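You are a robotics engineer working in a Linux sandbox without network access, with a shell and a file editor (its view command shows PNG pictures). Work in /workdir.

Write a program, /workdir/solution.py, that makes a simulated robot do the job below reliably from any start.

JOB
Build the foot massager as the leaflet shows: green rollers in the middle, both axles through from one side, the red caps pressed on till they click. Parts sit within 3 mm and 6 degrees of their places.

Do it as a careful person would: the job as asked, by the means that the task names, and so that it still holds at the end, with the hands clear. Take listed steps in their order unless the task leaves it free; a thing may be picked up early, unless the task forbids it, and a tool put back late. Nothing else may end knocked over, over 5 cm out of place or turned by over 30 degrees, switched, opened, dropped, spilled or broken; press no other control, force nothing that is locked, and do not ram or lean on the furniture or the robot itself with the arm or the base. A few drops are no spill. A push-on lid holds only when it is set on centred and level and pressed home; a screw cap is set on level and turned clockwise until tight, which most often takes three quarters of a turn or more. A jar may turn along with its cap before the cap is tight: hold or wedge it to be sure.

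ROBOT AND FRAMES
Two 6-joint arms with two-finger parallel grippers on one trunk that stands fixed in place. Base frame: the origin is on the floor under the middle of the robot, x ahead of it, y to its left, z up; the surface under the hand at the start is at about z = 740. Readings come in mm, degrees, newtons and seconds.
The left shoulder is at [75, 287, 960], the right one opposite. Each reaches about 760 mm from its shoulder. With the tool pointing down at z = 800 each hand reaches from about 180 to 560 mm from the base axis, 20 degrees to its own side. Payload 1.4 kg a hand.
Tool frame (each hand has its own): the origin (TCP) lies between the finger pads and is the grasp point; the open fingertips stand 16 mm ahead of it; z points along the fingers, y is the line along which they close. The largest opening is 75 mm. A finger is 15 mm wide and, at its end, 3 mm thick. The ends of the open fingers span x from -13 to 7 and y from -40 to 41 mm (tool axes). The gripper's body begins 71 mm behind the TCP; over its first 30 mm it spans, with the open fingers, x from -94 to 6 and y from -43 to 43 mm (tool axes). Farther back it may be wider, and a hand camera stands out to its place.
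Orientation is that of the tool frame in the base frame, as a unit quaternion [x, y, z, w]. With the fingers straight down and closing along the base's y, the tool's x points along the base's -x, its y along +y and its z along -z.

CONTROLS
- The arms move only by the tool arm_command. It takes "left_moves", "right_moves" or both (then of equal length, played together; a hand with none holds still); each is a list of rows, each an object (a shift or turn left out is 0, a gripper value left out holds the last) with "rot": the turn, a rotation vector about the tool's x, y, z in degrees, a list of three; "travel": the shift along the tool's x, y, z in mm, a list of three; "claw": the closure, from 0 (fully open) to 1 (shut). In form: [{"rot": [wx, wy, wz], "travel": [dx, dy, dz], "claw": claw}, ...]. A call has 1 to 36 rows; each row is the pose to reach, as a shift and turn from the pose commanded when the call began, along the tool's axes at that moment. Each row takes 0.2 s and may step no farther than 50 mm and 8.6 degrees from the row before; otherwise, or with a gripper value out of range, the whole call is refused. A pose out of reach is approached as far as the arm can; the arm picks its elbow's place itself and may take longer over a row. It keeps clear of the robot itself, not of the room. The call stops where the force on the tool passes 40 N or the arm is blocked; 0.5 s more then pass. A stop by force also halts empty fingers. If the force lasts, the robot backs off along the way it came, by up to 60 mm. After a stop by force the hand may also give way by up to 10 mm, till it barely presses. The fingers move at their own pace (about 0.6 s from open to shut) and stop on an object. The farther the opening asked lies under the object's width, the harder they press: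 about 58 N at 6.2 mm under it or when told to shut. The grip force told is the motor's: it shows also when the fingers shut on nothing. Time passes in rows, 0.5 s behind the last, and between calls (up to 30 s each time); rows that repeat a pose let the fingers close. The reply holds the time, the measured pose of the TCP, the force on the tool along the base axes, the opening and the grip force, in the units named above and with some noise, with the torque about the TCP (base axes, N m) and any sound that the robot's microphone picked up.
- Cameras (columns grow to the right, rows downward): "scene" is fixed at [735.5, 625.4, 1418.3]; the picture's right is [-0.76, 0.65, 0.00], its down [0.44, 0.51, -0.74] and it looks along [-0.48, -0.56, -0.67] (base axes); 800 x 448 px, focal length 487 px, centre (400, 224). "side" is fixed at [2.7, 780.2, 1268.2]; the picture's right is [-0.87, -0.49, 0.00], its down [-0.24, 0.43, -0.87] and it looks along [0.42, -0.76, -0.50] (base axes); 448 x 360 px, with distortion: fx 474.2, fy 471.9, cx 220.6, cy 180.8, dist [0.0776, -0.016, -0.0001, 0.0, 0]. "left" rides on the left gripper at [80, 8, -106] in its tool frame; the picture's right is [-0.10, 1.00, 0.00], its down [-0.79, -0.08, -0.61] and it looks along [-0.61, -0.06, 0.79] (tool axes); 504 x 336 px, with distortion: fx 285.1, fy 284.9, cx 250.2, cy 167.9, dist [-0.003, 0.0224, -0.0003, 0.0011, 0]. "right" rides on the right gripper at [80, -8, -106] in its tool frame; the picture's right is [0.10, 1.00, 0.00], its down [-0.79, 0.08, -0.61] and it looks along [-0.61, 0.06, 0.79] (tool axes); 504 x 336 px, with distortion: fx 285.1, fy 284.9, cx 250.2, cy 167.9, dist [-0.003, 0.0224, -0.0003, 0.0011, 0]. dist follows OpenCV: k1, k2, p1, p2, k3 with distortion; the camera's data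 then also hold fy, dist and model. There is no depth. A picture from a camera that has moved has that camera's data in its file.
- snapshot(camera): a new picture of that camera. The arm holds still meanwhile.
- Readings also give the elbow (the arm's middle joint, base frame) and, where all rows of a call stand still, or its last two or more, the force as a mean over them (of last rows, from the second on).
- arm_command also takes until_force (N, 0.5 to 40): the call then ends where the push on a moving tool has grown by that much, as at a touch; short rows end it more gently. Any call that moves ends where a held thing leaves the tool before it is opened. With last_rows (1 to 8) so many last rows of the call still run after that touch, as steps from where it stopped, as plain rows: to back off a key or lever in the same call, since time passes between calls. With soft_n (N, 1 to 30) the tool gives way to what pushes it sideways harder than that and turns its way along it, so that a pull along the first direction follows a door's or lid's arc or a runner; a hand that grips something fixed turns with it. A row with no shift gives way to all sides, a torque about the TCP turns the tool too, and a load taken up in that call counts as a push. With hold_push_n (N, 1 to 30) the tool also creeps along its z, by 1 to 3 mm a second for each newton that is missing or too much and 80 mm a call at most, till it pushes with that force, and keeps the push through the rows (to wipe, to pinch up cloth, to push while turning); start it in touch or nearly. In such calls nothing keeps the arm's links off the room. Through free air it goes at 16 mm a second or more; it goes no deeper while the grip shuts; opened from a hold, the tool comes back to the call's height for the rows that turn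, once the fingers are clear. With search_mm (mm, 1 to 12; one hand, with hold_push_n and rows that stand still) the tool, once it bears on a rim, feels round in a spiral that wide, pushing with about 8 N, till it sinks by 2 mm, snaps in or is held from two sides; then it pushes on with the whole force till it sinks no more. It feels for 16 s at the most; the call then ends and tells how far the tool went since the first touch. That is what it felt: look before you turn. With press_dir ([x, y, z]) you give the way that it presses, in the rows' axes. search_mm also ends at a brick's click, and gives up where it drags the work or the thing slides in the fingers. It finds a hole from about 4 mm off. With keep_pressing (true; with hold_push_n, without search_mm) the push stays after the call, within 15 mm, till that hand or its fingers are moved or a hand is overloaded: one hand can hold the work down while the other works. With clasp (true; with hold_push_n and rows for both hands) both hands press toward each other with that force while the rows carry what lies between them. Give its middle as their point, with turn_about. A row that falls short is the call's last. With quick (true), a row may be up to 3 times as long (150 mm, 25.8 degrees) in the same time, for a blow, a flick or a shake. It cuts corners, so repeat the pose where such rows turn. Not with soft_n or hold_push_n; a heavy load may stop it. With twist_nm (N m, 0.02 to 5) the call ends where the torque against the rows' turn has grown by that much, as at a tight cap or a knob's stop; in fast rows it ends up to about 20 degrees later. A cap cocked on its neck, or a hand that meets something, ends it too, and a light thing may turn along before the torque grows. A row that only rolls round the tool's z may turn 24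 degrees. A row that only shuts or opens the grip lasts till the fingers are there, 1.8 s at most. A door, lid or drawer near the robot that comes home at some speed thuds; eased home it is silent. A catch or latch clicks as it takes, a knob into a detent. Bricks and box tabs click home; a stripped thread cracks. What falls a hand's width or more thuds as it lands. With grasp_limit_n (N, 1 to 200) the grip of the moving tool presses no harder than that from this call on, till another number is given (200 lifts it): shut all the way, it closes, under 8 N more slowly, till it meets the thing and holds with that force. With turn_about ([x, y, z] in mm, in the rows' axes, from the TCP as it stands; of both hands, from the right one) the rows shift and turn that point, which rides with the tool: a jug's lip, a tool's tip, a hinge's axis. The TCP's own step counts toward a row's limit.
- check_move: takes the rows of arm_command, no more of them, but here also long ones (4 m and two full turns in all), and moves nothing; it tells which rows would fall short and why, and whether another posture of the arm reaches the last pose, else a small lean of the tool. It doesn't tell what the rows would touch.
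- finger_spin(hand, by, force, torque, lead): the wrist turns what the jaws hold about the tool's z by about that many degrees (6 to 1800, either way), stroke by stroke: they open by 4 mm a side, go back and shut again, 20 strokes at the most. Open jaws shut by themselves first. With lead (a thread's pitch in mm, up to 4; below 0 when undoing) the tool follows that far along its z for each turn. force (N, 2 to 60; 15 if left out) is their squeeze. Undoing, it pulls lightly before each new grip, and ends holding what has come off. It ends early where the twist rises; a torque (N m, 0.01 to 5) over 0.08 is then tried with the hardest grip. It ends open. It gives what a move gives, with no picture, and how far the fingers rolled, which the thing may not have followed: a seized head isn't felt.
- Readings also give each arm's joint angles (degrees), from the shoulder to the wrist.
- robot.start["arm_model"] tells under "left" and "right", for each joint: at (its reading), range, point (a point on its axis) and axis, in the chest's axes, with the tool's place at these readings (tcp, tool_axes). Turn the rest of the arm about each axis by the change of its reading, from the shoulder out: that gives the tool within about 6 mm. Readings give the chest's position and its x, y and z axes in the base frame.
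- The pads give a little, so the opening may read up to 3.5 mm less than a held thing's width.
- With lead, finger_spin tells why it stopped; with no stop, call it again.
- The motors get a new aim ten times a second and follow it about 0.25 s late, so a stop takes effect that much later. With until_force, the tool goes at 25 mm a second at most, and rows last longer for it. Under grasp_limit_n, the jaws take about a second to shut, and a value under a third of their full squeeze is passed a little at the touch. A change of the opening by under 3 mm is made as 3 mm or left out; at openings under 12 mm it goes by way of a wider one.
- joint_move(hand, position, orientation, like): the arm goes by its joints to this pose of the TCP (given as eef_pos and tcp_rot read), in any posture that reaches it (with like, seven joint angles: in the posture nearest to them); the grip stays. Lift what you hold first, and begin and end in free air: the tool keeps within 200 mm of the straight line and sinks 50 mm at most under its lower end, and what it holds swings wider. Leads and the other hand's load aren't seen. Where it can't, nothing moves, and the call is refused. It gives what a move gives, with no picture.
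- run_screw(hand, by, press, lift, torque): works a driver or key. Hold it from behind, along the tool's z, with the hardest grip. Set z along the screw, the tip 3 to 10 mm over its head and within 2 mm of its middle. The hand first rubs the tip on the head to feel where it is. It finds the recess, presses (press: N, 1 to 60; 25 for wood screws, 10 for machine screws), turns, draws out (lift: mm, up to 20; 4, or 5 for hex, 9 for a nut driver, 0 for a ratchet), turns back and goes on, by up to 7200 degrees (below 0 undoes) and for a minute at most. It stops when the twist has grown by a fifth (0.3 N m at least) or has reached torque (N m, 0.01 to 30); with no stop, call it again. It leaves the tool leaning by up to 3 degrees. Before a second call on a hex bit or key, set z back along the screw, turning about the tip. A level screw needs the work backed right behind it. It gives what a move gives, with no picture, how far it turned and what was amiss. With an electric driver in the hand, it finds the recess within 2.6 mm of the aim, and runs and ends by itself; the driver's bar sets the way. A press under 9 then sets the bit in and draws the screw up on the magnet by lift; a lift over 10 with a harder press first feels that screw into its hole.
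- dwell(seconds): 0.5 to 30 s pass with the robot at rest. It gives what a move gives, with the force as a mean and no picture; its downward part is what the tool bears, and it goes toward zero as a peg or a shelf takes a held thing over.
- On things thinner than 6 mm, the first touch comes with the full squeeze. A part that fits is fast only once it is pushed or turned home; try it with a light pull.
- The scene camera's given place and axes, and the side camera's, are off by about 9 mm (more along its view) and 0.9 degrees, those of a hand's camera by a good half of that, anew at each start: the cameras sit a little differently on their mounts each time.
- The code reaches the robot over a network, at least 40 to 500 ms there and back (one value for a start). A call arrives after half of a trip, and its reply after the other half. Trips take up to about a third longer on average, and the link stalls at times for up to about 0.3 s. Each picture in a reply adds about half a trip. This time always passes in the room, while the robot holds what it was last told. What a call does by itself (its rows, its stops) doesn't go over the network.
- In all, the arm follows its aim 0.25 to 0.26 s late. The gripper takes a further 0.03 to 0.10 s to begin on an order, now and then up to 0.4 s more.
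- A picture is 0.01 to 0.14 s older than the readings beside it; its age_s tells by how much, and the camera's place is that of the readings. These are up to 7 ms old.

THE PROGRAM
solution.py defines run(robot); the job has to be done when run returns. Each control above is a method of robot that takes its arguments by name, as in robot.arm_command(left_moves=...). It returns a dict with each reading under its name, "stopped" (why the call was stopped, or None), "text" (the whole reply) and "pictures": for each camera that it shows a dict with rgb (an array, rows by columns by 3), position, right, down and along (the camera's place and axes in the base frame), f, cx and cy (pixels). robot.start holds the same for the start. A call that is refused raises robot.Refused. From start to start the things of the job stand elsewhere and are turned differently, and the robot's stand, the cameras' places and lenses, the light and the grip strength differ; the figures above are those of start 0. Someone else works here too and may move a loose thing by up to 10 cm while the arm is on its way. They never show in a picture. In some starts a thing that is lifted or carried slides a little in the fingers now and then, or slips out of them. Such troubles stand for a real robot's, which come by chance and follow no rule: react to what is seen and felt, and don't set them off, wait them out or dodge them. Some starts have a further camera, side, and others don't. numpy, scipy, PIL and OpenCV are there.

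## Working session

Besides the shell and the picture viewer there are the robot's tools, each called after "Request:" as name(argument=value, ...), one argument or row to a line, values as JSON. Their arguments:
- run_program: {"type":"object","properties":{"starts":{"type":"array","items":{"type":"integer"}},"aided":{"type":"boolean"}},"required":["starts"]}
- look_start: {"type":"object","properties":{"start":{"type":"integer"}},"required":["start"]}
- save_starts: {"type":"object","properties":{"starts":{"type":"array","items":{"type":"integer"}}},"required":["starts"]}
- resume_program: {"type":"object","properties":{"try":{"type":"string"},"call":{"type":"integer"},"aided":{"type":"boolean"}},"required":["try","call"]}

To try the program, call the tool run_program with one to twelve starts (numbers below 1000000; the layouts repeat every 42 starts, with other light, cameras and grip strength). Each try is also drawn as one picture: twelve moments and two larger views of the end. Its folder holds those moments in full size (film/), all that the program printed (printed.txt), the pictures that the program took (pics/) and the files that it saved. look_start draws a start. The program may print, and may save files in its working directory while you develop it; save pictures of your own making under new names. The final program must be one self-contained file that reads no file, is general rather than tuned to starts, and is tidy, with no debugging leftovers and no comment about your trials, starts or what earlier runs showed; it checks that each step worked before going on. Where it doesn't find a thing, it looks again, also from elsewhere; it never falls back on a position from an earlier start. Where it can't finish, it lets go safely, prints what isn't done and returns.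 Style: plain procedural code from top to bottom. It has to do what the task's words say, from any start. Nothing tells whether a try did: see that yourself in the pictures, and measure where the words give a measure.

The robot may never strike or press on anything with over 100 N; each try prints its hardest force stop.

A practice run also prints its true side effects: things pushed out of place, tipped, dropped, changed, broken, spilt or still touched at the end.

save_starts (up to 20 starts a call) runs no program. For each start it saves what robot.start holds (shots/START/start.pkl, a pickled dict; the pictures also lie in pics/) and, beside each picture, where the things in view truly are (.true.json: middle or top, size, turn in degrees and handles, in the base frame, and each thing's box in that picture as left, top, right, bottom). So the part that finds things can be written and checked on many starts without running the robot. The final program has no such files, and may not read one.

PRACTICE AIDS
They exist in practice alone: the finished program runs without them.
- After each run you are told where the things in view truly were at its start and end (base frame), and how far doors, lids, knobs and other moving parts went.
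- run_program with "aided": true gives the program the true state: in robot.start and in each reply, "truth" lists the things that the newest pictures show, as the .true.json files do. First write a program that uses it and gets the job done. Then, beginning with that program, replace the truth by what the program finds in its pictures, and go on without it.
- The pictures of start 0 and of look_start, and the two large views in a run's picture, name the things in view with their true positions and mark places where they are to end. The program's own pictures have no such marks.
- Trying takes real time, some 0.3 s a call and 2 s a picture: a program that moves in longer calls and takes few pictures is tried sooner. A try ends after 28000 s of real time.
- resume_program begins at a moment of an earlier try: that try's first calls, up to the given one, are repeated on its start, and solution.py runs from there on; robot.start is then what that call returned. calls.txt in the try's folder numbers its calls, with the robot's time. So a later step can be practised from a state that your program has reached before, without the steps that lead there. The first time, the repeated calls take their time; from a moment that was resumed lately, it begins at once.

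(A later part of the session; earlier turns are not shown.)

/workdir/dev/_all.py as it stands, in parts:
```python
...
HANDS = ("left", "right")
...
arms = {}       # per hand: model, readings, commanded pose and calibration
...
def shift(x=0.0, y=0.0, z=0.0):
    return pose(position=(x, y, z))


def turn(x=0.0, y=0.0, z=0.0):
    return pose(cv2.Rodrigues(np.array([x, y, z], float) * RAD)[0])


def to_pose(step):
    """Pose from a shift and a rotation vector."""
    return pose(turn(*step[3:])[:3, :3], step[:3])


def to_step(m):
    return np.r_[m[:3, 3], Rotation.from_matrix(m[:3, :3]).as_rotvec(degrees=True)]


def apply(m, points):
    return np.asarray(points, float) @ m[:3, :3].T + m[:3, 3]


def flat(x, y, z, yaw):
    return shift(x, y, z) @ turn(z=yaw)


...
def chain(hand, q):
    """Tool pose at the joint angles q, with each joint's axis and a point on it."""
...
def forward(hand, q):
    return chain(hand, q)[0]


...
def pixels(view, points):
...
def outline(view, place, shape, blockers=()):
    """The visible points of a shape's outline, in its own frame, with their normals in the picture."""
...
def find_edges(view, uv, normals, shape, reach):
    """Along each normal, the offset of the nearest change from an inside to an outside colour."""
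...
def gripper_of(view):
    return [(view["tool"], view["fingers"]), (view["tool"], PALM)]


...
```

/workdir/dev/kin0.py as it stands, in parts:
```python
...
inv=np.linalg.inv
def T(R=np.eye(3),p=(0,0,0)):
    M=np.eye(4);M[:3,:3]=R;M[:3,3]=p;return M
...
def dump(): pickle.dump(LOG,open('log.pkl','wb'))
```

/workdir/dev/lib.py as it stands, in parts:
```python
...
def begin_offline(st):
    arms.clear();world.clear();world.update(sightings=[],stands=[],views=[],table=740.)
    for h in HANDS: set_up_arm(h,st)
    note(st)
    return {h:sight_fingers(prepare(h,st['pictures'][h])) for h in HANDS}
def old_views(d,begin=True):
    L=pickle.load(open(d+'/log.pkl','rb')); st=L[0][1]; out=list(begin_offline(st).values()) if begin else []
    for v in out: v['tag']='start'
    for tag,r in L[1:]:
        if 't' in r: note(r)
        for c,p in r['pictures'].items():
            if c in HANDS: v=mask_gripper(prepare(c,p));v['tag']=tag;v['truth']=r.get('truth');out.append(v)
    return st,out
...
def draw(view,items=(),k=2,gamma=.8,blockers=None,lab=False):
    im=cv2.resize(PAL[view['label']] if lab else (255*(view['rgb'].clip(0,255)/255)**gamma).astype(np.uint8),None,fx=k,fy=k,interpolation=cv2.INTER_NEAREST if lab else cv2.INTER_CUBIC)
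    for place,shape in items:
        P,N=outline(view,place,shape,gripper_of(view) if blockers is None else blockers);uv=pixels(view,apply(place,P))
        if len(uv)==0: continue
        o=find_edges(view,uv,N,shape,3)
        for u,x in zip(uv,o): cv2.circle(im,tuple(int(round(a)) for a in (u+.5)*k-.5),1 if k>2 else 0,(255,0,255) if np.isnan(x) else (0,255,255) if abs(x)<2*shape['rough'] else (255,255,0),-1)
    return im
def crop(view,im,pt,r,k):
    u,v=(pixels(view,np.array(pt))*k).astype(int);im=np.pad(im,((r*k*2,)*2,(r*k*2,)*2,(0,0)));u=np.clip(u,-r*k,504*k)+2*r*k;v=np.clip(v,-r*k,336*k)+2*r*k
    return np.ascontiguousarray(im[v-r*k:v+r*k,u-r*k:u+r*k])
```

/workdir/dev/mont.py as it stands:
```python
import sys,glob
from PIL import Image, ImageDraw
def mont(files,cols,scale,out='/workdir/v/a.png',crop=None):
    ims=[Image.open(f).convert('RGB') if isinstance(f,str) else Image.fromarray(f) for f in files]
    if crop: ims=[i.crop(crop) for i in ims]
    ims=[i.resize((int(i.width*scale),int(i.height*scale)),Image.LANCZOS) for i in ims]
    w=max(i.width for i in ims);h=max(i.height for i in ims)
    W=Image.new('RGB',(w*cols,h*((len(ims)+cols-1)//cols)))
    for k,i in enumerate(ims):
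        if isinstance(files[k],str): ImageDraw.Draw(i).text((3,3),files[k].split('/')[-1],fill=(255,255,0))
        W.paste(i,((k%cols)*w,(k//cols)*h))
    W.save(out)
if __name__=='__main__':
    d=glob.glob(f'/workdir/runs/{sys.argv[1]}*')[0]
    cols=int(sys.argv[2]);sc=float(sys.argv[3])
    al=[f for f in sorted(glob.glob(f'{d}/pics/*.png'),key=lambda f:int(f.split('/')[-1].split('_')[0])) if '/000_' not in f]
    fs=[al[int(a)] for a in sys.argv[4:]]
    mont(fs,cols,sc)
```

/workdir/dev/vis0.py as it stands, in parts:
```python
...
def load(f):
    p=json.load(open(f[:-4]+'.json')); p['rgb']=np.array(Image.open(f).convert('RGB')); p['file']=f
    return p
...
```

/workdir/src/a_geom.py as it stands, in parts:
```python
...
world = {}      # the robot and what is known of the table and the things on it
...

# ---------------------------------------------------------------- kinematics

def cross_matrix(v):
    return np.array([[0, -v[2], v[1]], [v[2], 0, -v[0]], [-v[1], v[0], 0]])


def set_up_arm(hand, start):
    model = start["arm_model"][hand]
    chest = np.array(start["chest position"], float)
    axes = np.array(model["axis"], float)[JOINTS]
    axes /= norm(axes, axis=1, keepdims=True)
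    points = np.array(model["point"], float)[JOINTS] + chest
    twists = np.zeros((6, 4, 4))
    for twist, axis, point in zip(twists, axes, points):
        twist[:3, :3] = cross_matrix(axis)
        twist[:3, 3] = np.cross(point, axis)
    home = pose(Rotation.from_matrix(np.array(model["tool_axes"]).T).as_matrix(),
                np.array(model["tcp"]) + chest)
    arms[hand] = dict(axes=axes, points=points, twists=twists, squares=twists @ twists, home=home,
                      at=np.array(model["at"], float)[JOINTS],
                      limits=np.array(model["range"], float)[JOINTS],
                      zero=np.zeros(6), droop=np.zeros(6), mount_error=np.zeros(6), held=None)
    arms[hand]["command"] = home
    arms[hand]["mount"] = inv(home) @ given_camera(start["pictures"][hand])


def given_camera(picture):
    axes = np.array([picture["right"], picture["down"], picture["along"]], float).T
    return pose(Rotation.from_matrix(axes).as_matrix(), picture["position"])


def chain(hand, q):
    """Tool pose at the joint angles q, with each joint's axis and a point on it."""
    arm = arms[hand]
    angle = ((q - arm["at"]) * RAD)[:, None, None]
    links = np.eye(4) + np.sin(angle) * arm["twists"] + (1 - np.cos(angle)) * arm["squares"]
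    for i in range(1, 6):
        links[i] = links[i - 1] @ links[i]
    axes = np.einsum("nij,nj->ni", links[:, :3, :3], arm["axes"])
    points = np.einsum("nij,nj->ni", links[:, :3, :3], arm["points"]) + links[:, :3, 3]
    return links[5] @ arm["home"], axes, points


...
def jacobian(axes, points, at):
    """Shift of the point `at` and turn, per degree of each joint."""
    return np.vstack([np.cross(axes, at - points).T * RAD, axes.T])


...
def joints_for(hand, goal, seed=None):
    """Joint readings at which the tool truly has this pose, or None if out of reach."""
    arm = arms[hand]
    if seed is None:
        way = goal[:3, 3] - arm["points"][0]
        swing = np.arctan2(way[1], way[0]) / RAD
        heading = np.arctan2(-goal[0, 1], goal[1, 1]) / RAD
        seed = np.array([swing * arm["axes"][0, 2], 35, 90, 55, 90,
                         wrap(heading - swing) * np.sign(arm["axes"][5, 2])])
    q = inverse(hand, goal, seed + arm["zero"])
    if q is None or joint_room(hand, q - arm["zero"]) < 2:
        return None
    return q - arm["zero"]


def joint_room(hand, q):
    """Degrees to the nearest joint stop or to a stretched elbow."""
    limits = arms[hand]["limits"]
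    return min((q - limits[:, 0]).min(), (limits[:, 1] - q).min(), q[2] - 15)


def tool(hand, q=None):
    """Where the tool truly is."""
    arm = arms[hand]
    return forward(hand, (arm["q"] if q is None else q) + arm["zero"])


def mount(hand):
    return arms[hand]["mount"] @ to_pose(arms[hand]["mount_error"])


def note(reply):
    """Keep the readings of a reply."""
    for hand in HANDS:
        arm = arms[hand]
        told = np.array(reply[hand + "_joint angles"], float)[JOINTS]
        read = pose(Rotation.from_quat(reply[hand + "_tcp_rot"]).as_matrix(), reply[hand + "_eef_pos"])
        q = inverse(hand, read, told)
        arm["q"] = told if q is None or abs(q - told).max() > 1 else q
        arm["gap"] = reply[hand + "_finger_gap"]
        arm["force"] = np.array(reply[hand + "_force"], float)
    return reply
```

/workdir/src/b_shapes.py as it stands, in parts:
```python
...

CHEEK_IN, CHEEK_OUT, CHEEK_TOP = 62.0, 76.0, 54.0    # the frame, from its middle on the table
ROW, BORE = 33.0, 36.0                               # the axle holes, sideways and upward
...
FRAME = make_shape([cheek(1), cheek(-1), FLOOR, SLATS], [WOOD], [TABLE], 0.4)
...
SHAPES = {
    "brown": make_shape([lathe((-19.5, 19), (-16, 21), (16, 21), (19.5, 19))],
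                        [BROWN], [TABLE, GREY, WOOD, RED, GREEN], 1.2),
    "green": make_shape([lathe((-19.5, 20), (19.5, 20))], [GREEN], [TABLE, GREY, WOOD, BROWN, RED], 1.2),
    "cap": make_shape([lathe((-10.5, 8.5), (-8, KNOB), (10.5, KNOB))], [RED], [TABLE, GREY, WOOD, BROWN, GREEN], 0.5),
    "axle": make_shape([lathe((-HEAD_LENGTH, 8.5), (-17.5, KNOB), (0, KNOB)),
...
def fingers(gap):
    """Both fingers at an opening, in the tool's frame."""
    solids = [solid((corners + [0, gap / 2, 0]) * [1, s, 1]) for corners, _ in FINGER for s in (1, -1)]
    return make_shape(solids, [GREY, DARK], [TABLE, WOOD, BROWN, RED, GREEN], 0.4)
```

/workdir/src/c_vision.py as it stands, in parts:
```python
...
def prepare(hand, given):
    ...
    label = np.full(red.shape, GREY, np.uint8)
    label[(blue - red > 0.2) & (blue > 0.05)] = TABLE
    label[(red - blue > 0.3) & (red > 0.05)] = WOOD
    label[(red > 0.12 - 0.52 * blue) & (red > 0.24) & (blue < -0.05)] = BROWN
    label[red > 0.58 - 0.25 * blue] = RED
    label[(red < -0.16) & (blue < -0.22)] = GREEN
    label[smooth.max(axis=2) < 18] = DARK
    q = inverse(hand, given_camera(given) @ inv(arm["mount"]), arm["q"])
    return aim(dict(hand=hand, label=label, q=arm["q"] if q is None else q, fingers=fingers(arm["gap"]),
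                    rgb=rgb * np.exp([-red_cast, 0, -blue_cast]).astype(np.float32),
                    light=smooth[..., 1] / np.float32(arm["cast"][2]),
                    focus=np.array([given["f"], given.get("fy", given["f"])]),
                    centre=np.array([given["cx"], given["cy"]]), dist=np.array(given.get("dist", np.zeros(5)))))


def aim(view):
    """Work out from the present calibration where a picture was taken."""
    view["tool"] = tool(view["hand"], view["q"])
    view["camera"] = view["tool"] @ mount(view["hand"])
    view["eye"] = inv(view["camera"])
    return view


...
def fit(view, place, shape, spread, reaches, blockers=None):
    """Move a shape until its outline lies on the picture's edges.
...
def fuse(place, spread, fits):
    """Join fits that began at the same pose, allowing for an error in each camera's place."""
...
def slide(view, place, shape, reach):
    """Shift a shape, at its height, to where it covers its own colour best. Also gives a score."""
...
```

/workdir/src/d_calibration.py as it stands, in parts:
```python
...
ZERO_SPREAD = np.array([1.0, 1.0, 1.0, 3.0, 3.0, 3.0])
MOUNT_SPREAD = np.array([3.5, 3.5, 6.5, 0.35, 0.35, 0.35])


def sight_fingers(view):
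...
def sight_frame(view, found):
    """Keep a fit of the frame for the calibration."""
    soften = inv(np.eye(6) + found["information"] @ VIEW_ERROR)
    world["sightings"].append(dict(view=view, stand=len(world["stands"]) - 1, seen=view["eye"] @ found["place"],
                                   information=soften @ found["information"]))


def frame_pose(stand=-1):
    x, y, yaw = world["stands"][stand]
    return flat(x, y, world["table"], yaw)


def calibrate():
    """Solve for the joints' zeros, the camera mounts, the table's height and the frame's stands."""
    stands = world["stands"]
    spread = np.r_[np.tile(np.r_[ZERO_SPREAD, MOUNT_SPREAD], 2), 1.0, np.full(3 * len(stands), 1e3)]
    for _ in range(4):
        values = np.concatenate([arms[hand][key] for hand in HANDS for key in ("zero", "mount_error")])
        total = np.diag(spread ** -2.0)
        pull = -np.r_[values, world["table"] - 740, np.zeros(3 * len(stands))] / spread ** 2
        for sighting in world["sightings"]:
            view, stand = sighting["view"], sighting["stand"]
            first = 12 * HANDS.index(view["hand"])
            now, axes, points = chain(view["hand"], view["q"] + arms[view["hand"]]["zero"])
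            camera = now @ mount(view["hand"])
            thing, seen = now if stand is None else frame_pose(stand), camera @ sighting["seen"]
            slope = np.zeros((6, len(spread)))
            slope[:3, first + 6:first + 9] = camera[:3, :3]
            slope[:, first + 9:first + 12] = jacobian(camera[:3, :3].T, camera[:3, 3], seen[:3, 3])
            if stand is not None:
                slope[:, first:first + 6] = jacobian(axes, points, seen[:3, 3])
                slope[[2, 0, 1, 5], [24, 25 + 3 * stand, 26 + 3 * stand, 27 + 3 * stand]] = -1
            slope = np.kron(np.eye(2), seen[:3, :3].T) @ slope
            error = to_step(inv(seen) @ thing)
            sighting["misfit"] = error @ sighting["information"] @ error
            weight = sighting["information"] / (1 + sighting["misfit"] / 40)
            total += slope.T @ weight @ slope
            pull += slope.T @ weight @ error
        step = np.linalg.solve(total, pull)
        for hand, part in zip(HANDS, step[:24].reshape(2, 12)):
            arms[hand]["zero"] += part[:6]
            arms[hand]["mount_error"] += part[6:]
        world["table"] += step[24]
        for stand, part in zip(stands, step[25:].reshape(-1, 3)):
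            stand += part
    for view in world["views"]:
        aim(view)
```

```bash
cd /workdir/dev; export OMP_NUM_THREADS=1; cat > t18.py <<'EOF'
from lib import *
D=pickle.load(open('sight.pkl','rb'))
G=[]
for s,t,A,S in D:
  for h in HANDS:
    P=[p for p in S if p['h']==h];F=flat(*t['centre'][:2],740,t['yaw']);arms.update(A)
    for p in P:
        I=p['raw'];p['W']=np.linalg.cholesky(inv(inv(I)*.3+np.diag(np.square([.3,.3,.3,.06,.06,.06])))).T;p['ch']=chain(h,p['q']+A[h]['zero'])
    G.append(dict(s=s,h=h,A=A,P=P,F=F))
def torque(ch,com):
    M,ax,pt=ch
    ms=[(1.0,(pt[1]+pt[2])/2,2),(1.0,(pt[2]+pt[3])/2,3),(.4,pt[4],4),(.9,apply(M,com),6)]
    return np.array([sum(m*9.81e-3*np.cross(r-pt[i],[0,0,-1])@ax[i] for m,r,n in ms if i<n) for i in range(6)])
def err(g,v,w,p):
    h=g['h'];tau=p['tau']
    d=v[:6]+w[:6]*tau+w[6:12]*np.clip(p['dq']*3,-1,1)+w[12:18]*np.tanh(tau*20)+v[16:22]*(p['q']-g['P'][0]['q'])/50
    C=shift(*v[12:15])@turn(v[22],v[23],0)@forward(h,p['q']+d)@arms[h]['mount']@to_pose(v[6:12])
    return to_step(inv(g['F']@turn(z=v[15]))@C@p['seen'])
def res(g,v,w,pr):
    arms.update(g['A'])
    return np.r_[np.concatenate([p['W']@err(g,v,w,p) for p in g['P']]),(v-np.r_[np.zeros(6),arms[g['h']]['mount_error'],np.zeros(12)])/pr]
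for name,com,base,gg,tilt in (('base',[-35,0,-110],10,1e-3,1e-3),('base',[-44,0,-110],10,1e-3,1e-3),('base',[-20,0,-110],10,1e-3,1e-3),('gain',[-35,0,-110],.3,1,1e-3),('base+gain',[-35,0,-110],10,1,1e-3),('base+tilt',[-35,0,-110],10,1e-3,1)):
    pr=np.r_[[3]*6,1,1,1,.25,.25,.25,[base]*3,.3,[gg]*6,tilt,tilt];w=np.zeros(18)
    for g in G:
        g['v']=np.r_[g['A'][g['h']]['zero'],g['A'][g['h']]['mount_error'],np.zeros(12)]
        for p in g['P']: p['tau']=torque(p['ch'],com)
    for it in range(4):
        Aa=np.eye(18)*4;b=-w*4;keep=[];cost=[]
        for g in G:
            v=g['v'];r=res(g,v,w,pr);k=np.ones(len(r)) if it==0 else 1/np.sqrt(1+(r/3)**2);k[-24:]=1;cost.append(round((9*np.log(1+(r/3)**2)).sum()))
            Jv=np.array([(res(g,v+e*.01,w,pr)-r)/.01 for e in np.eye(24)]).T*k[:,None];Jw=np.array([(res(g,v,w+e*.01,pr)-r)/.01 for e in np.eye(18)]).T*k[:,None];r=r*k
            Pi=np.linalg.pinv(Jv);N=Jw-Jv@(Pi@Jw);Aa+=N.T@N;b-=N.T@r;keep.append((Pi,Jw,r))
        d=np.linalg.solve(Aa,b);w+=d
        for g,(Pi,Jw,r) in zip(G,keep): g['v']=g['v']-Pi@(r+Jw@d)
    print(name,com,sum(cost),cost,'c',w[:6],'b',w[6:12],'s',w[12:])
    if com[0]==-35:
      for g in G: arms.update(g['A']);print('  ',g['s'],g['h'][0],np.std([err(g,g['v'],w,p) for p in g['P']],0),g['v'][:6],g['v'][12:16],g['v'][16:22] if gg>.1 else '',g['v'][22:] if tilt>.1 else '')
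EOF
python3 t18.py
```

```text
base [-35, 0, -110] 1829 [303, 285, 273, 270, 260, 438] c [ 0.    0.07  0.21  0.3  -0.36  0.  ] b [-0.16 -0.03  0.01  0.   -0.04 -0.05] s [ 0.   -0.08 -0.1   0.11  0.06  0.02]
   33 l [0.55 0.72 0.52 0.23 0.2  0.08] [-0.7  -0.53  0.09  4.04  0.61  2.62] [17.67 -2.91  2.28  0.05]  
   33 r [0.53 0.56 0.6  0.12 0.15 0.12] [-0.49 -0.41 -0.08 -0.7   1.83 -4.19] [-3.36  7.19  0.58  0.06]  
   18 l [0.54 0.58 0.44 0.19 0.11 0.1 ] [-0.62 -0.59 -0.87  1.4  -0.32 -2.27] [ 3.85 -3.07 -2.48 -0.01]  
   18 r [0.49 0.73 0.48 0.08 0.15 0.1 ] [ 0.79  0.1  -1.65 -1.41  1.69  3.06] [-6.35 -5.6   0.92 -0.01]  
   25 l [0.4  0.5  0.48 0.16 0.18 0.1 ] [ 0.04 -0.71 -1.21 -1.15 -0.61 -1.82] [-3.69  1.89 -4.05 -0.  ]  
   25 r [1.15 0.97 0.65 0.29 0.19 0.08] [-0.12 -0.91  0.19  1.95  3.27 -0.25] [ 5.84  7.3  -2.2   0.01]  
base [-44, 0, -110] 1881 [315, 300, 281, 269, 272, 444] c [ 0.    0.07  0.15  0.73 -0.39 -0.  ] b [-0.16 -0.03  0.02  0.   -0.04 -0.05] s [ 0.   -0.1  -0.05  0.05  0.04 -0.04]
base [-20, 0, -110] 1901 [333, 304, 283, 279, 261, 441] c [ 0.    0.09  0.26  0.49  0.38 -0.01] b [-0.16 -0.02  0.02  0.01 -0.03 -0.05] s [ 0.   -0.14 -0.13  0.06  0.01 -0.01]
gain [-35, 0, -110] 2210 [518, 252, 296, 356, 293, 495] c [ 0.    0.17  0.13 -0.03 -0.53 -0.01] b [-0.15 -0.02  0.02  0.   -0.03 -0.05] s [ 0.   -0.07 -0.24  0.14  0.08 -0.24]
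   33 l [0.64 0.98 0.76 0.31 0.3  0.1 ] [-1.76  2.55 -4.22  5.57  0.12  2.39] [ 1.16 -0.77  0.4   0.99] [-0.87 -1.41  0.89  0.41  1.45  0.05] 
   33 r [0.52 0.49 0.57 0.12 0.11 0.1 ] [ 0.51 -0.46 -0.93 -0.02  1.85 -3.94] [-0.01  0.1  -0.01  0.59] [-0.66 -0.31  0.42 -0.01 -0.13 -0.07] 
   18 l [0.58 0.59 0.43 0.21 0.09 0.11] [-0.53 -0.12 -1.75  1.61 -0.42 -2.32] [ 0.45 -0.32  0.07 -0.09] [-0.32 -0.47  0.44  0.12  0.21 -0.  ] 
   18 r [0.49 0.79 0.48 0.13 0.17 0.1 ] [ 0.98 -2.91  1.51 -1.92  1.82  4.12] [-0.88 -0.89 -0.44 -0.86] [-0.13 -0.31 -0.63 -0.1  -1.55 -0.06] 
   25 l [0.44 0.51 0.47 0.15 0.2  0.13] [ 0.09 -2.3   0.39 -1.23 -0.42 -1.79] [-0.61  0.46 -0.42  0.08] [ 0.26 -0.74 -0.76 -0.97 -0.6   0.08] 
   25 r [1.16 0.94 0.75 0.31 0.22 0.08] [-0.2   0.63 -3.49  3.46  3.18 -0.57] [0.62 0.61 0.24 0.32] [-0.55 -0.46  0.72 -0.67  0.48 -0.01] 
base+gain [-35, 0, -110] 1707 [282, 254, 264, 260, 223, 424] c [ 0.    0.15  0.15  0.03 -0.18 -0.  ] b [-0.16 -0.03  0.02  0.01 -0.04 -0.04] s [ 0.   -0.2  -0.16  0.09  0.09 -0.04]
   33 l [0.56 0.72 0.51 0.2  0.16 0.07] [-0.68 -0.2  -0.17  4.03  0.48  2.6 ] [15.81 -1.78  2.19  0.05] [-0.25 -0.86 -0.08 -0.15  0.53  0.03] 
   33 r [0.5  0.52 0.58 0.11 0.12 0.1 ] [-0.16 -1.07 -0.9   0.63  1.87 -4.04] [-2.07  5.46 -5.24  0.04] [-0.42 -0.06  0.25 -0.44 -0.06 -0.08] 
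   18 l [0.53 0.57 0.4  0.21 0.11 0.1 ] [-0.68 -1.52 -1.15  2.53 -0.37 -2.33] [ 4.59 -4.15 -7.91 -0.01] [-0.02 -0.21  0.01 -0.45  0.11 -0.  ] 
   18 r [0.46 0.72 0.47 0.07 0.13 0.1 ] [ 0.98 -1.25 -0.9  -1.1   1.76  3.18] [-4.33 -5.37 -2.25 -0.02] [-0.13 -0.37 -0.29 -0.3  -0.37 -0.04] 
   25 l [0.42 0.41 0.44 0.13 0.18 0.11] [-0.03 -2.16 -1.51  0.61 -0.62 -1.88] [ -1.75   0.15 -11.52  -0.01] [ 0.32 -0.48 -0.54 -1.25  0.09  0.04] 
   25 r [1.13 0.97 0.66 0.26 0.19 0.08] [-0.13 -1.08 -1.13  3.21  3.24 -0.19] [ 5.62  6.25 -4.69  0.01] [-0.29 -0.29  0.21 -0.61 -0.11 -0.  ] 
base+tilt [-35, 0, -110] 1491 [270, 188, 189, 253, 161, 430] c [0.   0.04 0.1  0.44 0.12 0.  ] b [-0.16 -0.03  0.02  0.   -0.03 -0.05] s [ 0.    0.04 -0.03  0.09  0.07  0.05]
   33 l [0.58 0.66 0.51 0.17 0.17 0.07] [-0.71  0.67  0.09  4.18  0.69  2.64] [ 26.91 -13.14   4.05   0.04]  [-0.66 -0.59]
   33 r [0.53 0.39 0.34 0.11 0.14 0.1 ] [-0.22  0.45  0.13 -0.37  0.97 -3.88] [20.68  6.03 -3.1  -0.08]  [ 0.03 -1.29]
   18 l [0.52 0.49 0.27 0.15 0.11 0.09] [-0.64  0.28 -0.29  1.15 -0.71 -2.26] [18.32 -1.29 -2.42  0.06]  [ 0.11 -0.89]
   18 r [0.48 0.71 0.46 0.07 0.14 0.1 ] [ 0.85  0.45 -1.05 -1.38  1.33  3.19] [ 5.35 -5.93 -1.05 -0.07]  [-0.   -0.63]
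   25 l [0.41 0.47 0.25 0.15 0.14 0.08] [ 0.13  0.09 -0.57 -1.57 -0.98 -1.72] [ 9.58  7.28 -3.5   0.08]  [ 0.3  -0.84]
   25 r [1.14 0.97 0.65 0.28 0.18 0.08] [-0.1  -0.36  0.5   1.94  3.13 -0.22] [12.49  7.62 -1.79 -0.02]  [ 0.03 -0.4 ]
```

```bash
cd /workdir; python3 - <<'EOF'
import re
s=open('src/a_geom.py').read()
s=s.replace('''# ---------------------------------------------------------------- kinematics
''','''# ---------------------------------------------------------------- kinematics

BACKLASH = 0.16     # of the first joint, either way

''')
s=s.replace('''                      zero=np.zeros(6), droop=np.zeros(6), mount_error=np.zeros(6), held=None)
    arms[hand]["command"] = home
    arms[hand]["mount"] = inv(home) @ given_camera(start["pictures"][hand])
''','''                      mount=inv(home) @ given_camera(start["pictures"][hand]), command=home,
                      zero=np.zeros(6), mount_error=np.zeros(6), base_error=np.zeros(6), base=np.eye(4),
                      droop=np.zeros(6), play=np.zeros(6), held=None)
    arms[hand]["q"] = arms[hand]["at"].copy()
''')
s=s.replace('''def chain(hand, q):''','''def chain(hand, q, base=np.eye(4)):''')
s=s.replace('''    for i in range(1, 6):
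        links[i]''','''    links[0] = base @ links[0]
    for i in range(1, 6):
        links[i]''')
s=s.replace('''    arm = arms[hand]
    if seed is None:
        way''','''    arm = arms[hand]
    goal = inv(arm["base"]) @ goal
    if seed is None:
        way''')
s=s.replace("joint_room(hand, q - arm[\"zero\"]) < 2","joint_room(hand, q - arm[\"zero\"]) < 2.5")
s=s.replace('''    return forward(hand, (arm["q"] if q is None else q) + arm["zero"])''','''    return arm["base"] @ forward(hand, (arm["q"] if q is None else q) + arm["zero"])''')
s=s.replace('''        arm["q"] = told if q is None or abs(q - told).max() > 1 else q
''','''        q = told if q is None or abs(q - told).max() > 1 else q
        arm["play"][0] = np.clip(arm["q"][0] - q[0], -BACKLASH, BACKLASH)
        arm["q"] = q + arm["play"]
''')
s=s.replace('''        arm["force"] = np.array(reply[hand + "_force"], float)
''','')
open('src/a_geom.py','w').write(s)
s=open('src/c_vision.py').read()
s=s.replace('q=arm["q"] if q is None else q, fingers=fingers(arm["gap"]),\n                    rgb','q=arm["q"] if q is None else q + arm["play"],\n                    fingers=fingers(arm["gap"]),\n                    rgb')
open('src/c_vision.py','w').write(s)
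s=open('src/d_calibration.py').read()
i=s.index('def calibrate')
s=s[:i]+'''def calibrate():
    """Solve for each arm's joint zeros, camera mount and base, and for the places where the frame stood."""
    stands = world["stands"]
    keys = ("zero", "mount_error", "base_error")
    spread = np.r_[np.tile(np.r_[ZERO_SPREAD, MOUNT_SPREAD, BASE_SPREAD], 2), np.full(3 * len(stands), 1e3)]
    for _ in range(4):
        total = np.diag(spread ** -2.0)
        pull = -np.concatenate([arms[hand][key] for hand in HANDS for key in keys] + [np.zeros(3)] * len(stands))
        pull /= spread ** 2
        for sighting in world["sightings"]:
            view, stand = sighting["view"], sighting["stand"]
            arm, first = arms[view["hand"]], 18 * HANDS.index(view["hand"])
            now, axes, points = chain(view["hand"], view["q"] + arm["zero"], arm["base"])
            camera = now @ mount(view["hand"])
            seen = camera @ sighting["seen"]
            slope = np.zeros((6, len(spread)))
            slope[:3, first + 6:first + 9] = camera[:3, :3]
            slope[:, first + 9:first + 12] = jacobian(camera[:3, :3].T, camera[:3, 3], seen[:3, 3])
            if stand is not None:
                slope[:, first:first + 6] = jacobian(axes, points, seen[:3, 3])
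                slope[:3, first + 12:first + 15] = np.eye(3)
                slope[:, first + 15:first + 18] = jacobian(np.eye(3), points[0], seen[:3, 3])
                slope[[0, 1, 5], 36 + 3 * stand + np.arange(3)] = -1
            slope = np.kron(np.eye(2), seen[:3, :3].T) @ slope
            error = to_step(inv(seen) @ (now if stand is None else on_table(*stands[stand])))
            sighting["misfit"] = error @ sighting["information"] @ error
            weight = sighting["information"] / (1 + sighting["misfit"] / 40)
            total += slope.T @ weight @ slope
            pull += slope.T @ weight @ error
        step = np.linalg.solve(total, pull)
        for arm, parts in zip(map(arms.get, HANDS), step[:36].reshape(2, 3, 6)):
            for key, part in zip(keys, parts):
                arm[key] += part
            arm["base"] = shift(*arm["points"][0]) @ to_pose(arm["base_error"]) @ shift(*-arm["points"][0])
        for stand, part in zip(stands, step[36:].reshape(-1, 3)):
            stand += part
    for view in world["views"]:
        aim(view)
    world["frame"] = on_table(*stands[-1])


'''
s=s.replace('''def frame_pose(stand=-1):
    x, y, yaw = world["stands"][stand]
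    return flat(x, y, world["table"], yaw)
''','''def on_table(x, y, yaw):
    return flat(x, y, TABLE_Z, yaw)
''')
s=s.replace('MOUNT_SPREAD = np.array([3.5, 3.5, 6.5, 0.35, 0.35, 0.35])\n','MOUNT_SPREAD = np.array([3.5, 3.5, 6.5, 0.35, 0.35, 0.35])\nBASE_SPREAD = np.array([7.0, 7.0, 3.0, 0.4, 0.5, 0.01])\n')
open('src/d_calibration.py','w').write(s)
s=open('src/b_shapes.py').read()
s=s.replace('CHEEK_IN, CHEEK_OUT, CHEEK_TOP =','TABLE_Z = 740.0\nCHEEK_IN, CHEEK_OUT, CHEEK_TOP =')
open('src/b_shapes.py','w').write(s)
EOF
sed -i 's/,table=740.)/)/' dev/lib.py
cat > dev/t15.py <<'EOF'
from lib import *
for s in (33,18,25):
    st,V=old_views(f'/workdir/runs/007_start{s}')
    t=[t for t in st['truth'] if t['name']=='massager frame'][0]
    world['stands'].append(np.array([*t['centre'][:2],t['yaw']],float));world['views']=V;world['frame']=on_table(*world['stands'][0])
    t0=time.time();n=0
    for v in V:
        if v['tag']!='cal': continue
        p,sc=slide(v,world['frame'],FRAME,60)
        f=fit(v,p,FRAME,[20,20,20,4,4,4],[10,8,6,4,3,2,2])
        if f['agree']>60: sight_frame(v,f);n+=1
        if n%30<8: calibrate()
    calibrate()
    print(s,n,time.time()-t0,t['centre'],t['yaw'],world['stands'])
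    for h in HANDS: print(arms[h]['zero'],arms[h]['mount_error'],arms[h]['base_error'])
    print(np.array([x['misfit'] for x in world['sightings']]).round())
    print(np.std([to_step(inv(world['frame'])@x['view']['camera']@x['seen']) for x in world['sightings'][2:]],0))
_,V=old_views('/workdir/runs/008_start25',False)
pickle.dump((arms,V),open('v25.pkl','wb'))
EOF
cat > dev/t19.py <<'EOF'
from lib import *
A,V=pickle.load(open('v25.pkl','rb'));arms.update(A)
T={(t['name'],tuple(t['centre'])):t for v in V for t in v['truth']}
ims=[]
for (name,c),t in T.items():
    k={'ribbed roller':'brown','studded roller':'green','axle cap':'cap','steel axle':'axle'}.get(name)
    if not k: continue
    P0=P=flat(*c,90) if k!='axle' else flat(*c,-90)@shift(-74)
    sp=[5,5,5,.01,5,5];VV=[v for v in V if v['tag']==('rack' if k=='axle' else 'tray')]
    P=max((slide(v,P,SHAPES[k],30) for v in VV),key=lambda x:x[1])[0]
    for it in range(2):
        F=[]
        for v in VV:
            f=fit(v,P,SHAPES[k],sp,[8,6,4,3,3]);f['v']=v
            if f['agree']>15: F.append(f)
        P=fuse(P,sp,F)
    print(k,c,to_step(inv(P0)@P),[(f['agree'],round(f['share'],2)) for f in F])
    if k!='axle' and len(ims)<42:
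        for f in (F*7)[:7]: ims.append(crop(f['v'],draw(f['v'],[(f['place'],SHAPES[k])],3),f['place'][:3,3],42,3))
    if k=='cap': ims[:7]=[crop(f['v'],draw(f['v'],[(f['place'],SHAPES[k])],6),f['place'][:3,3],21,6) for f in (F*7)[:7]]
mont(ims,7,1)
EOF
cd dev; export OMP_NUM_THREADS=1; python3 t15.py; python3 t19.py
```

```text
33 60 2.649164915084839 [376.0, 42.0, 767.0] 157.0 [array([366.48,  42.82, 157.64])]
[-0.96  0.44  1.01  3.75  0.76  2.98] [-1.91  1.27 -3.08  0.23  0.25  0.41] [ 5.84 -3.26  1.15 -0.4  -0.31  0.  ]
[ 0.27 -0.12  1.26 -0.69  0.95 -4.07] [ 4.9  -1.21 -1.29 -0.2  -0.31  0.27] [-5.84  3.26 -0.13 -0.32 -0.68  0.  ]
[ 4.  3.  1.  2.  3.  1.  1.  3.  3.  5.  4.  5.  7. 11. 10.  5.  5.  6.  6.  6.  1.  1.  1.  5.  5.  6.  2. 10.  3.  3.  3.  1.  3.  3.  2.  3.  3.  4.  1.  2. 13.  0.  3.  2.  2.  0.  1.  5.  4.
  3.  2.  6.  4.  4.  4.  1.  3.  2.  2.  1.  2.  2.]
[0.75 0.76 0.55 0.24 0.16 0.09]
18 60 2.724999189376831 [447.0, 35.0, 767.0] 31.0 [array([447.96,  38.05,  30.52])]
[-0.39  0.57  0.02  1.03 -0.64 -2.6 ] [-1.63  1.37  8.77  0.2   0.45  0.23] [ 4.91  2.57 -0.16  0.3  -0.48  0.  ]
[ 0.66  0.4  -0.61 -1.    1.13  3.28] [-0.77 -0.43  1.13  0.24 -0.55 -0.14] [-4.91 -2.57 -1.56 -0.22 -0.48  0.  ]
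[ 2.  3.  4.  1.  2.  2.  1.  3.  2.  1.  5.  3.  1.  0.  1.  2.  6.  0.  3.  1.  2.  1.  5.  4.  4.  3.  5.  4.  6.  1.  2.  2.  5.  0.  1.  1.  2.  1.  1.  3. 12.  1.  1.  1.  0.  0.  1.  1.  5.
  7.  2.  1.  4.  1.  1.  1.  1.  1.  1.  1.  1.  1.]
[0.55 0.59 0.46 0.17 0.12 0.06]
25 60 2.797462224960327 [427.0, 30.0, 767.0] 95.0 [array([425.47,  24.12,  94.86])]
[ 0.68  0.04  0.15 -1.79 -1.23 -1.32] [ 0.64  5.04  1.78  0.62 -0.55 -0.02] [-3.69  1.53 -0.38  0.74 -0.68 -0.  ]
[-0.08  0.21  0.16  2.46  2.99 -0.16] [ 1.07  1.05 -3.03 -0.11 -0.24 -0.32] [ 3.69 -1.53 -2.48  0.1  -0.23 -0.  ]
[ 2.  3.  3.  1.  2.  2.  3.  1.  2.  1.  2.  2.  1.  1.  1.  3.  3.  4.  1.  0.  4.  1.  2.  1.  2.  8.  1.  2.  2.  3.  4.  3.  2. 40.  2.  6. 12. 13. 12.  1.  1.  1.  1.  1.  1.  1. 13.  3. 10.
  3.  3.  5.  3.  1. 28.  2.  1.  1. 42.  1.  1.  4.]
[0.92 0.91 0.56 0.27 0.16 0.07]
brown (476.0, -220.0, 772.0) [-10.16   8.58  -0.86   0.    -0.67  -0.48] [(51, 0.81), (44, 0.73), (24, 0.71), (38, 0.81), (52, 0.87)]
green (476.0, -360.0, 772.0) [-10.05   9.69  -0.87   0.    -0.05  -0.55] [(25, 1.0), (28, 1.0), (66, 0.92), (84, 0.98), (21, 0.66), (62, 0.87), (38, 1.0), (49, 1.0)]
brown (401.0, -290.0, 772.0) [-10.36   8.86   0.14  -0.     3.97  -1.1 ] [(53, 0.88), (68, 0.97), (62, 0.87), (43, 0.61), (22, 0.42), (17, 0.37), (30, 0.79), (39, 0.71), (51, 0.88)]
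brown (401.0, -360.0, 772.0) [-9.05  9.82 -1.05  0.01 -2.69 -0.17] [(69, 0.88), (46, 0.79), (20, 0.83), (67, 0.81), (58, 0.72), (81, 0.78), (48, 0.66), (56, 0.92), (52, 0.98)]
green (401.0, -220.0, 772.0) [-9.83  7.84 -1.62 -0.   -0.51 -0.4 ] [(71, 1.0), (40, 1.0), (60, 1.0), (37, 1.0), (55, 1.0), (51, 1.0), (68, 0.99)]
brown (476.0, -290.0, 772.0) [-11.31   8.59   2.17   0.01   2.61  -1.46] [(23, 0.66), (44, 0.92), (34, 0.55), (44, 0.62), (25, 0.52), (26, 0.81), (21, 1.0)]
axle (303.0, 221.0, 760.0) [ 2.72  2.71 -1.39 -0.   -0.19 -0.7 ] [(161, 0.91), (171, 0.77), (122, 0.9), (130, 0.92), (66, 0.62)]
axle (357.0, 221.0, 760.0) [ 3.22  3.65 -0.11  0.    0.25 -0.56] [(66, 0.61), (108, 0.88), (135, 0.84), (129, 0.89), (106, 0.82)]
cap (341.0, -261.0, 761.0) [-8.08  8.37 -0.93  0.    0.94 -0.3 ] [(39, 0.97), (40, 1.0), (24, 1.0), (32, 1.0), (22, 1.0), (36, 1.0), (36, 1.0), (28, 0.97), (34, 0.97)]
cap (341.0, -321.0, 761.0) [-8.08  9.05 -0.74 -0.    2.36 -0.6 ] [(42, 1.0), (40, 1.0), (38, 1.0), (36, 1.0), (32, 0.86), (42, 1.0), (41, 1.0), (31, 0.97), (32, 1.0)]
```

View /workdir/v/a.png

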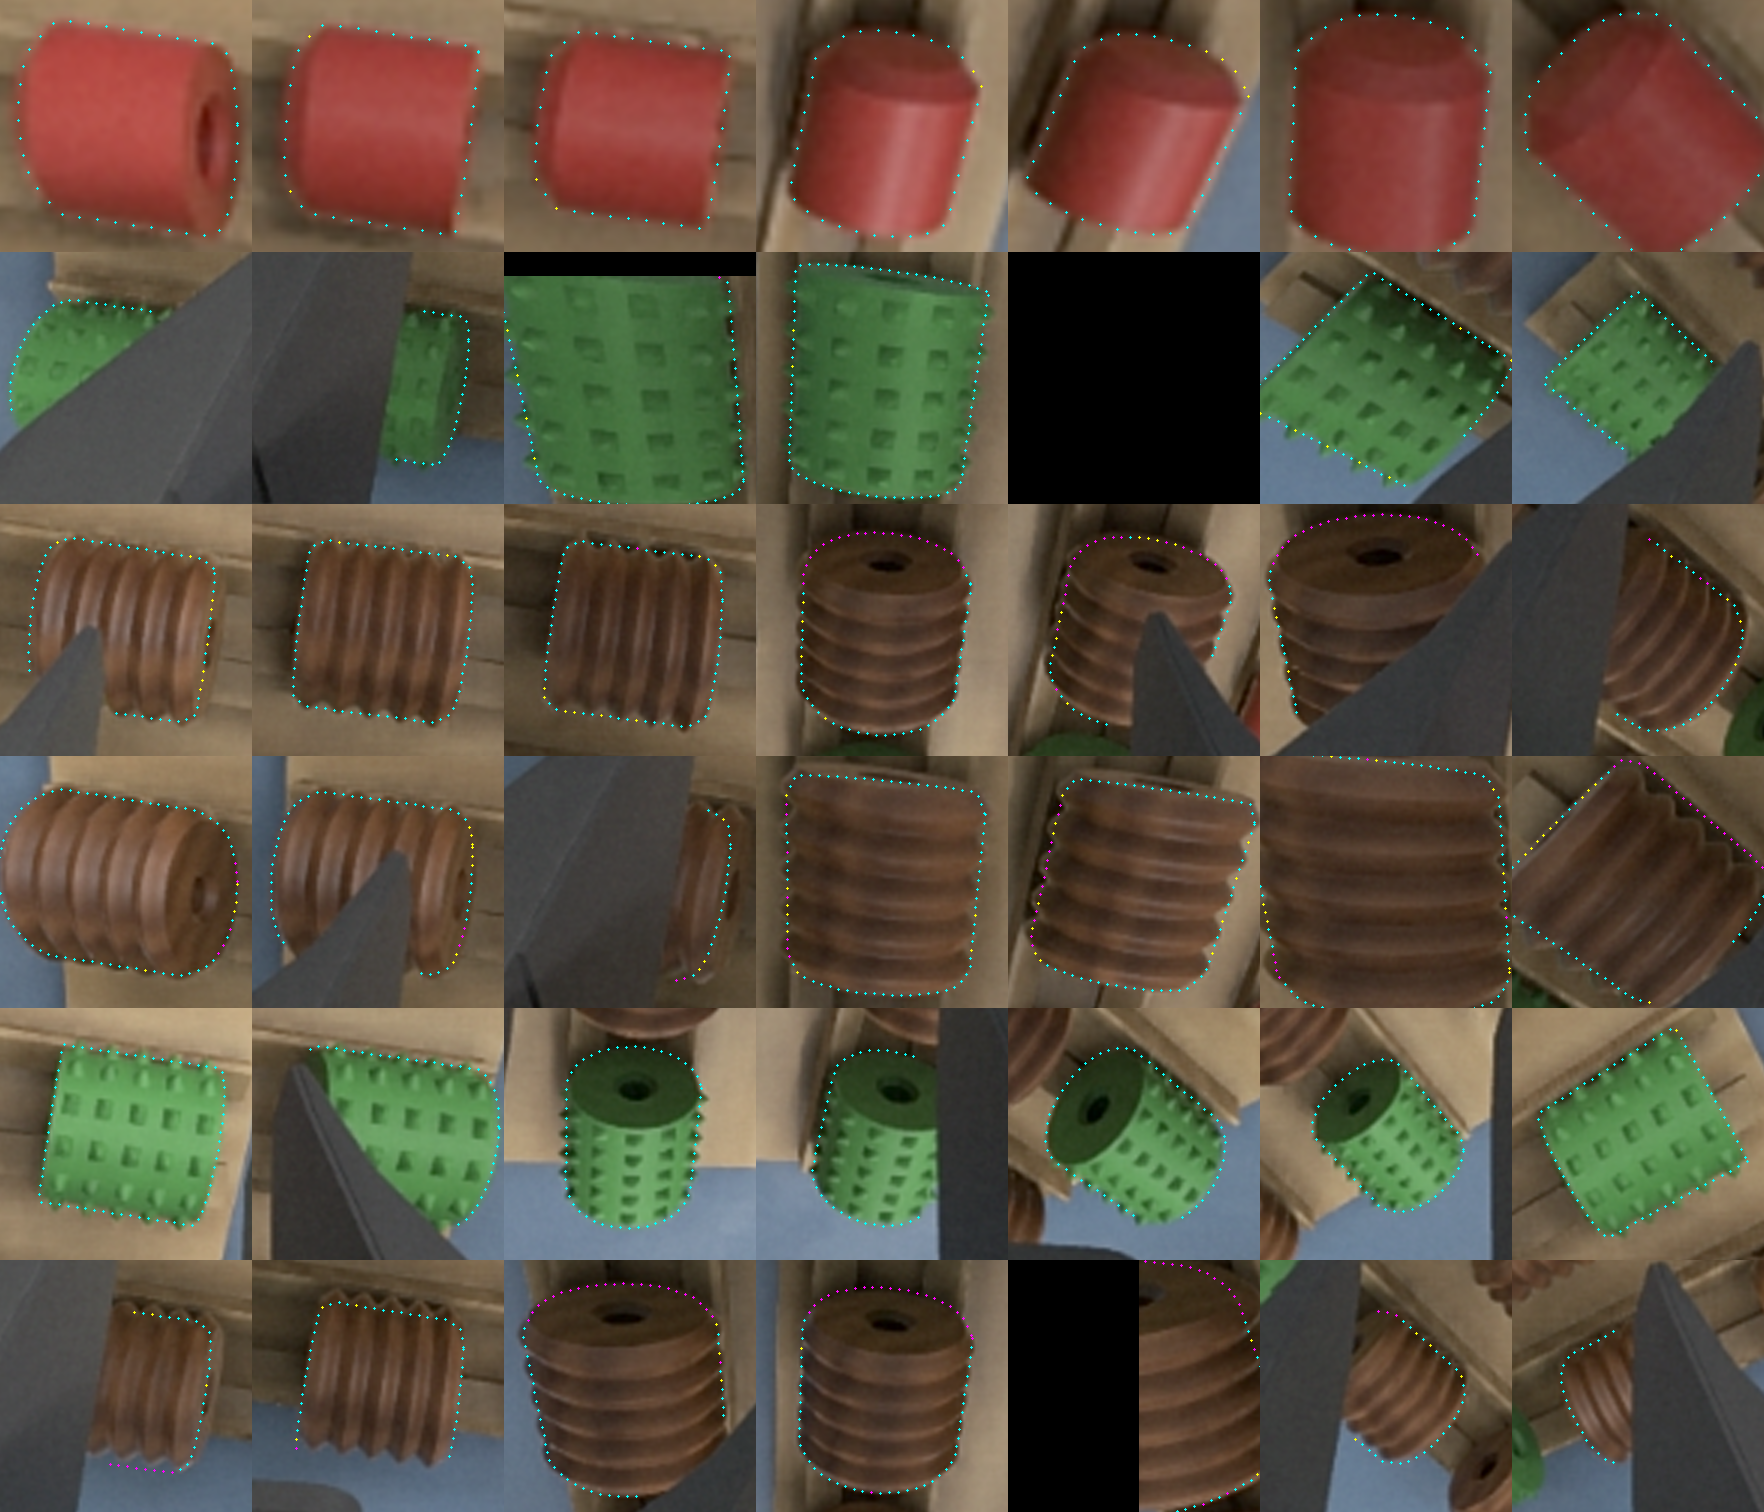

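```bash
cd /workdir/dev; cat > t20.py <<'EOF'
from lib import *
A,V=pickle.load(open('v25.pkl','rb'));arms.update(A)
T={(t['name'],tuple(t['centre'])):t for v in V for t in v['truth']}
rows=[]
for (name,c),t in T.items():
    k={'ribbed roller':'brown','studded roller':'green','axle cap':'cap','steel axle':'axle'}.get(name)
    if not k: continue
    P=flat(*c,90) if k!='axle' else flat(*c,-90)@shift(-74)
    sp=[5,5,5,.01,5,5];VV=[v for v in V if v['tag']==('rack' if k=='axle' else 'tray')]
    P=max((slide(v,P,SHAPES[k],30) for v in VV),key=lambda x:x[1])[0]
    for it in range(2):
        F=[dict(fit(v,P,SHAPES[k],sp,[8,6,4,3,3]),v=v) for v in VV];F=[f for f in F if f['agree']>25]
        P=fuse(P,sp,F)
    for f in F:
        v=f['v'];Q=fit(v,P,SHAPES[k],[1,1,1,.01,.5,.5],[4,3,3])['place']
        pts,N=outline(v,Q,SHAPES[k],gripper_of(v));uv=pixels(v,apply(Q,pts));o=find_edges(v,uv,N,SHAPES[k],4);d=apply(v['eye']@Q,pts)[:,2]
        mm=o*d/285
        ax=(pixels(v,apply(Q,pts+[.1,0,0]))-uv)/.1*d[:,None]/285
        rows+= [(k,p[0],m,(a*n).sum()) for p,m,a,n in zip(pts,mm,ax,N) if not np.isnan(m)]
    if k=='axle' and c[0]<330:
        ims=[]
        for f in F[:3]:
            v=f['v'];Q=f['place'];e=apply(inv(Q),v['camera'][:3,3]);up=np.array([0,-e[2],e[1]]);up/=norm(up)
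            X,Y=np.meshgrid(np.arange(-28,176,.12),np.arange(-16,16,.12));uv=pixels(v,apply(Q,X[...,None]*[1,0,0]+Y[...,None]*up)).astype(np.float32)
            im=cv2.remap(v['rgb'],uv[...,0],uv[...,1],cv2.INTER_CUBIC).clip(0,255).astype(np.uint8)
            for x in (-20,0,148,158,168): im[::3,int((x+28)/.12)]=(255,0,0)
            for y in (-11,-4,4,11): im[int((y+16)/.12),::6]=(255,255,0)
            ims.append(im)
        mont(ims,1,1)
for k in SHAPES:
    R=np.array([r[1:] for r in rows if r[0]==k])
    side=abs(R[:,2])<.15
    print(k,'sides',np.median(R[side,1]),'front',np.median(R[R[:,2]>.8,1]),'back',np.median(R[R[:,2]<-.8,1]))
    if k=='axle':
        for a,b in ((-20,-1),(1,50),(50,140),(140,150),(150,155),(155,158),(158,161),(161,164),(164,167.9),(167.9,169)):
            m=(R[:,0]>a)&(R[:,0]<b)&(abs(R[:,2])<(.4 if a<167 else 2));print(a,b,m.sum(),np.median(R[m,1]))
EOF
python3 t20.py
```

```text
brown sides -0.4888793219912196 front -0.13804651740764495 back -0.2021837325456872
green sides 0.021208772007829915 front -0.09357207305582685 back -0.1641538131811616
cap sides -0.4052328636887088 front -0.3008796396491315 back -0.3678892276004702
axle sides -0.14621137596126954 front -0.6290776698884292 back -0.14784174001000677
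-20 -1 151 -0.40549330512370024
1 50 297 -0.09830740960350787
50 140 664 -0.1135654700499
140 150 52 -0.363314247619021
150 155 21 -0.40756694900370016
155 158 13 -0.4731358643955558
158 161 11 -0.11501289321771724
161 164 6 0.2545040349586204
164 167.9 13 0.0663543462339718
167.9 169 9 -0.08378779411231163
```

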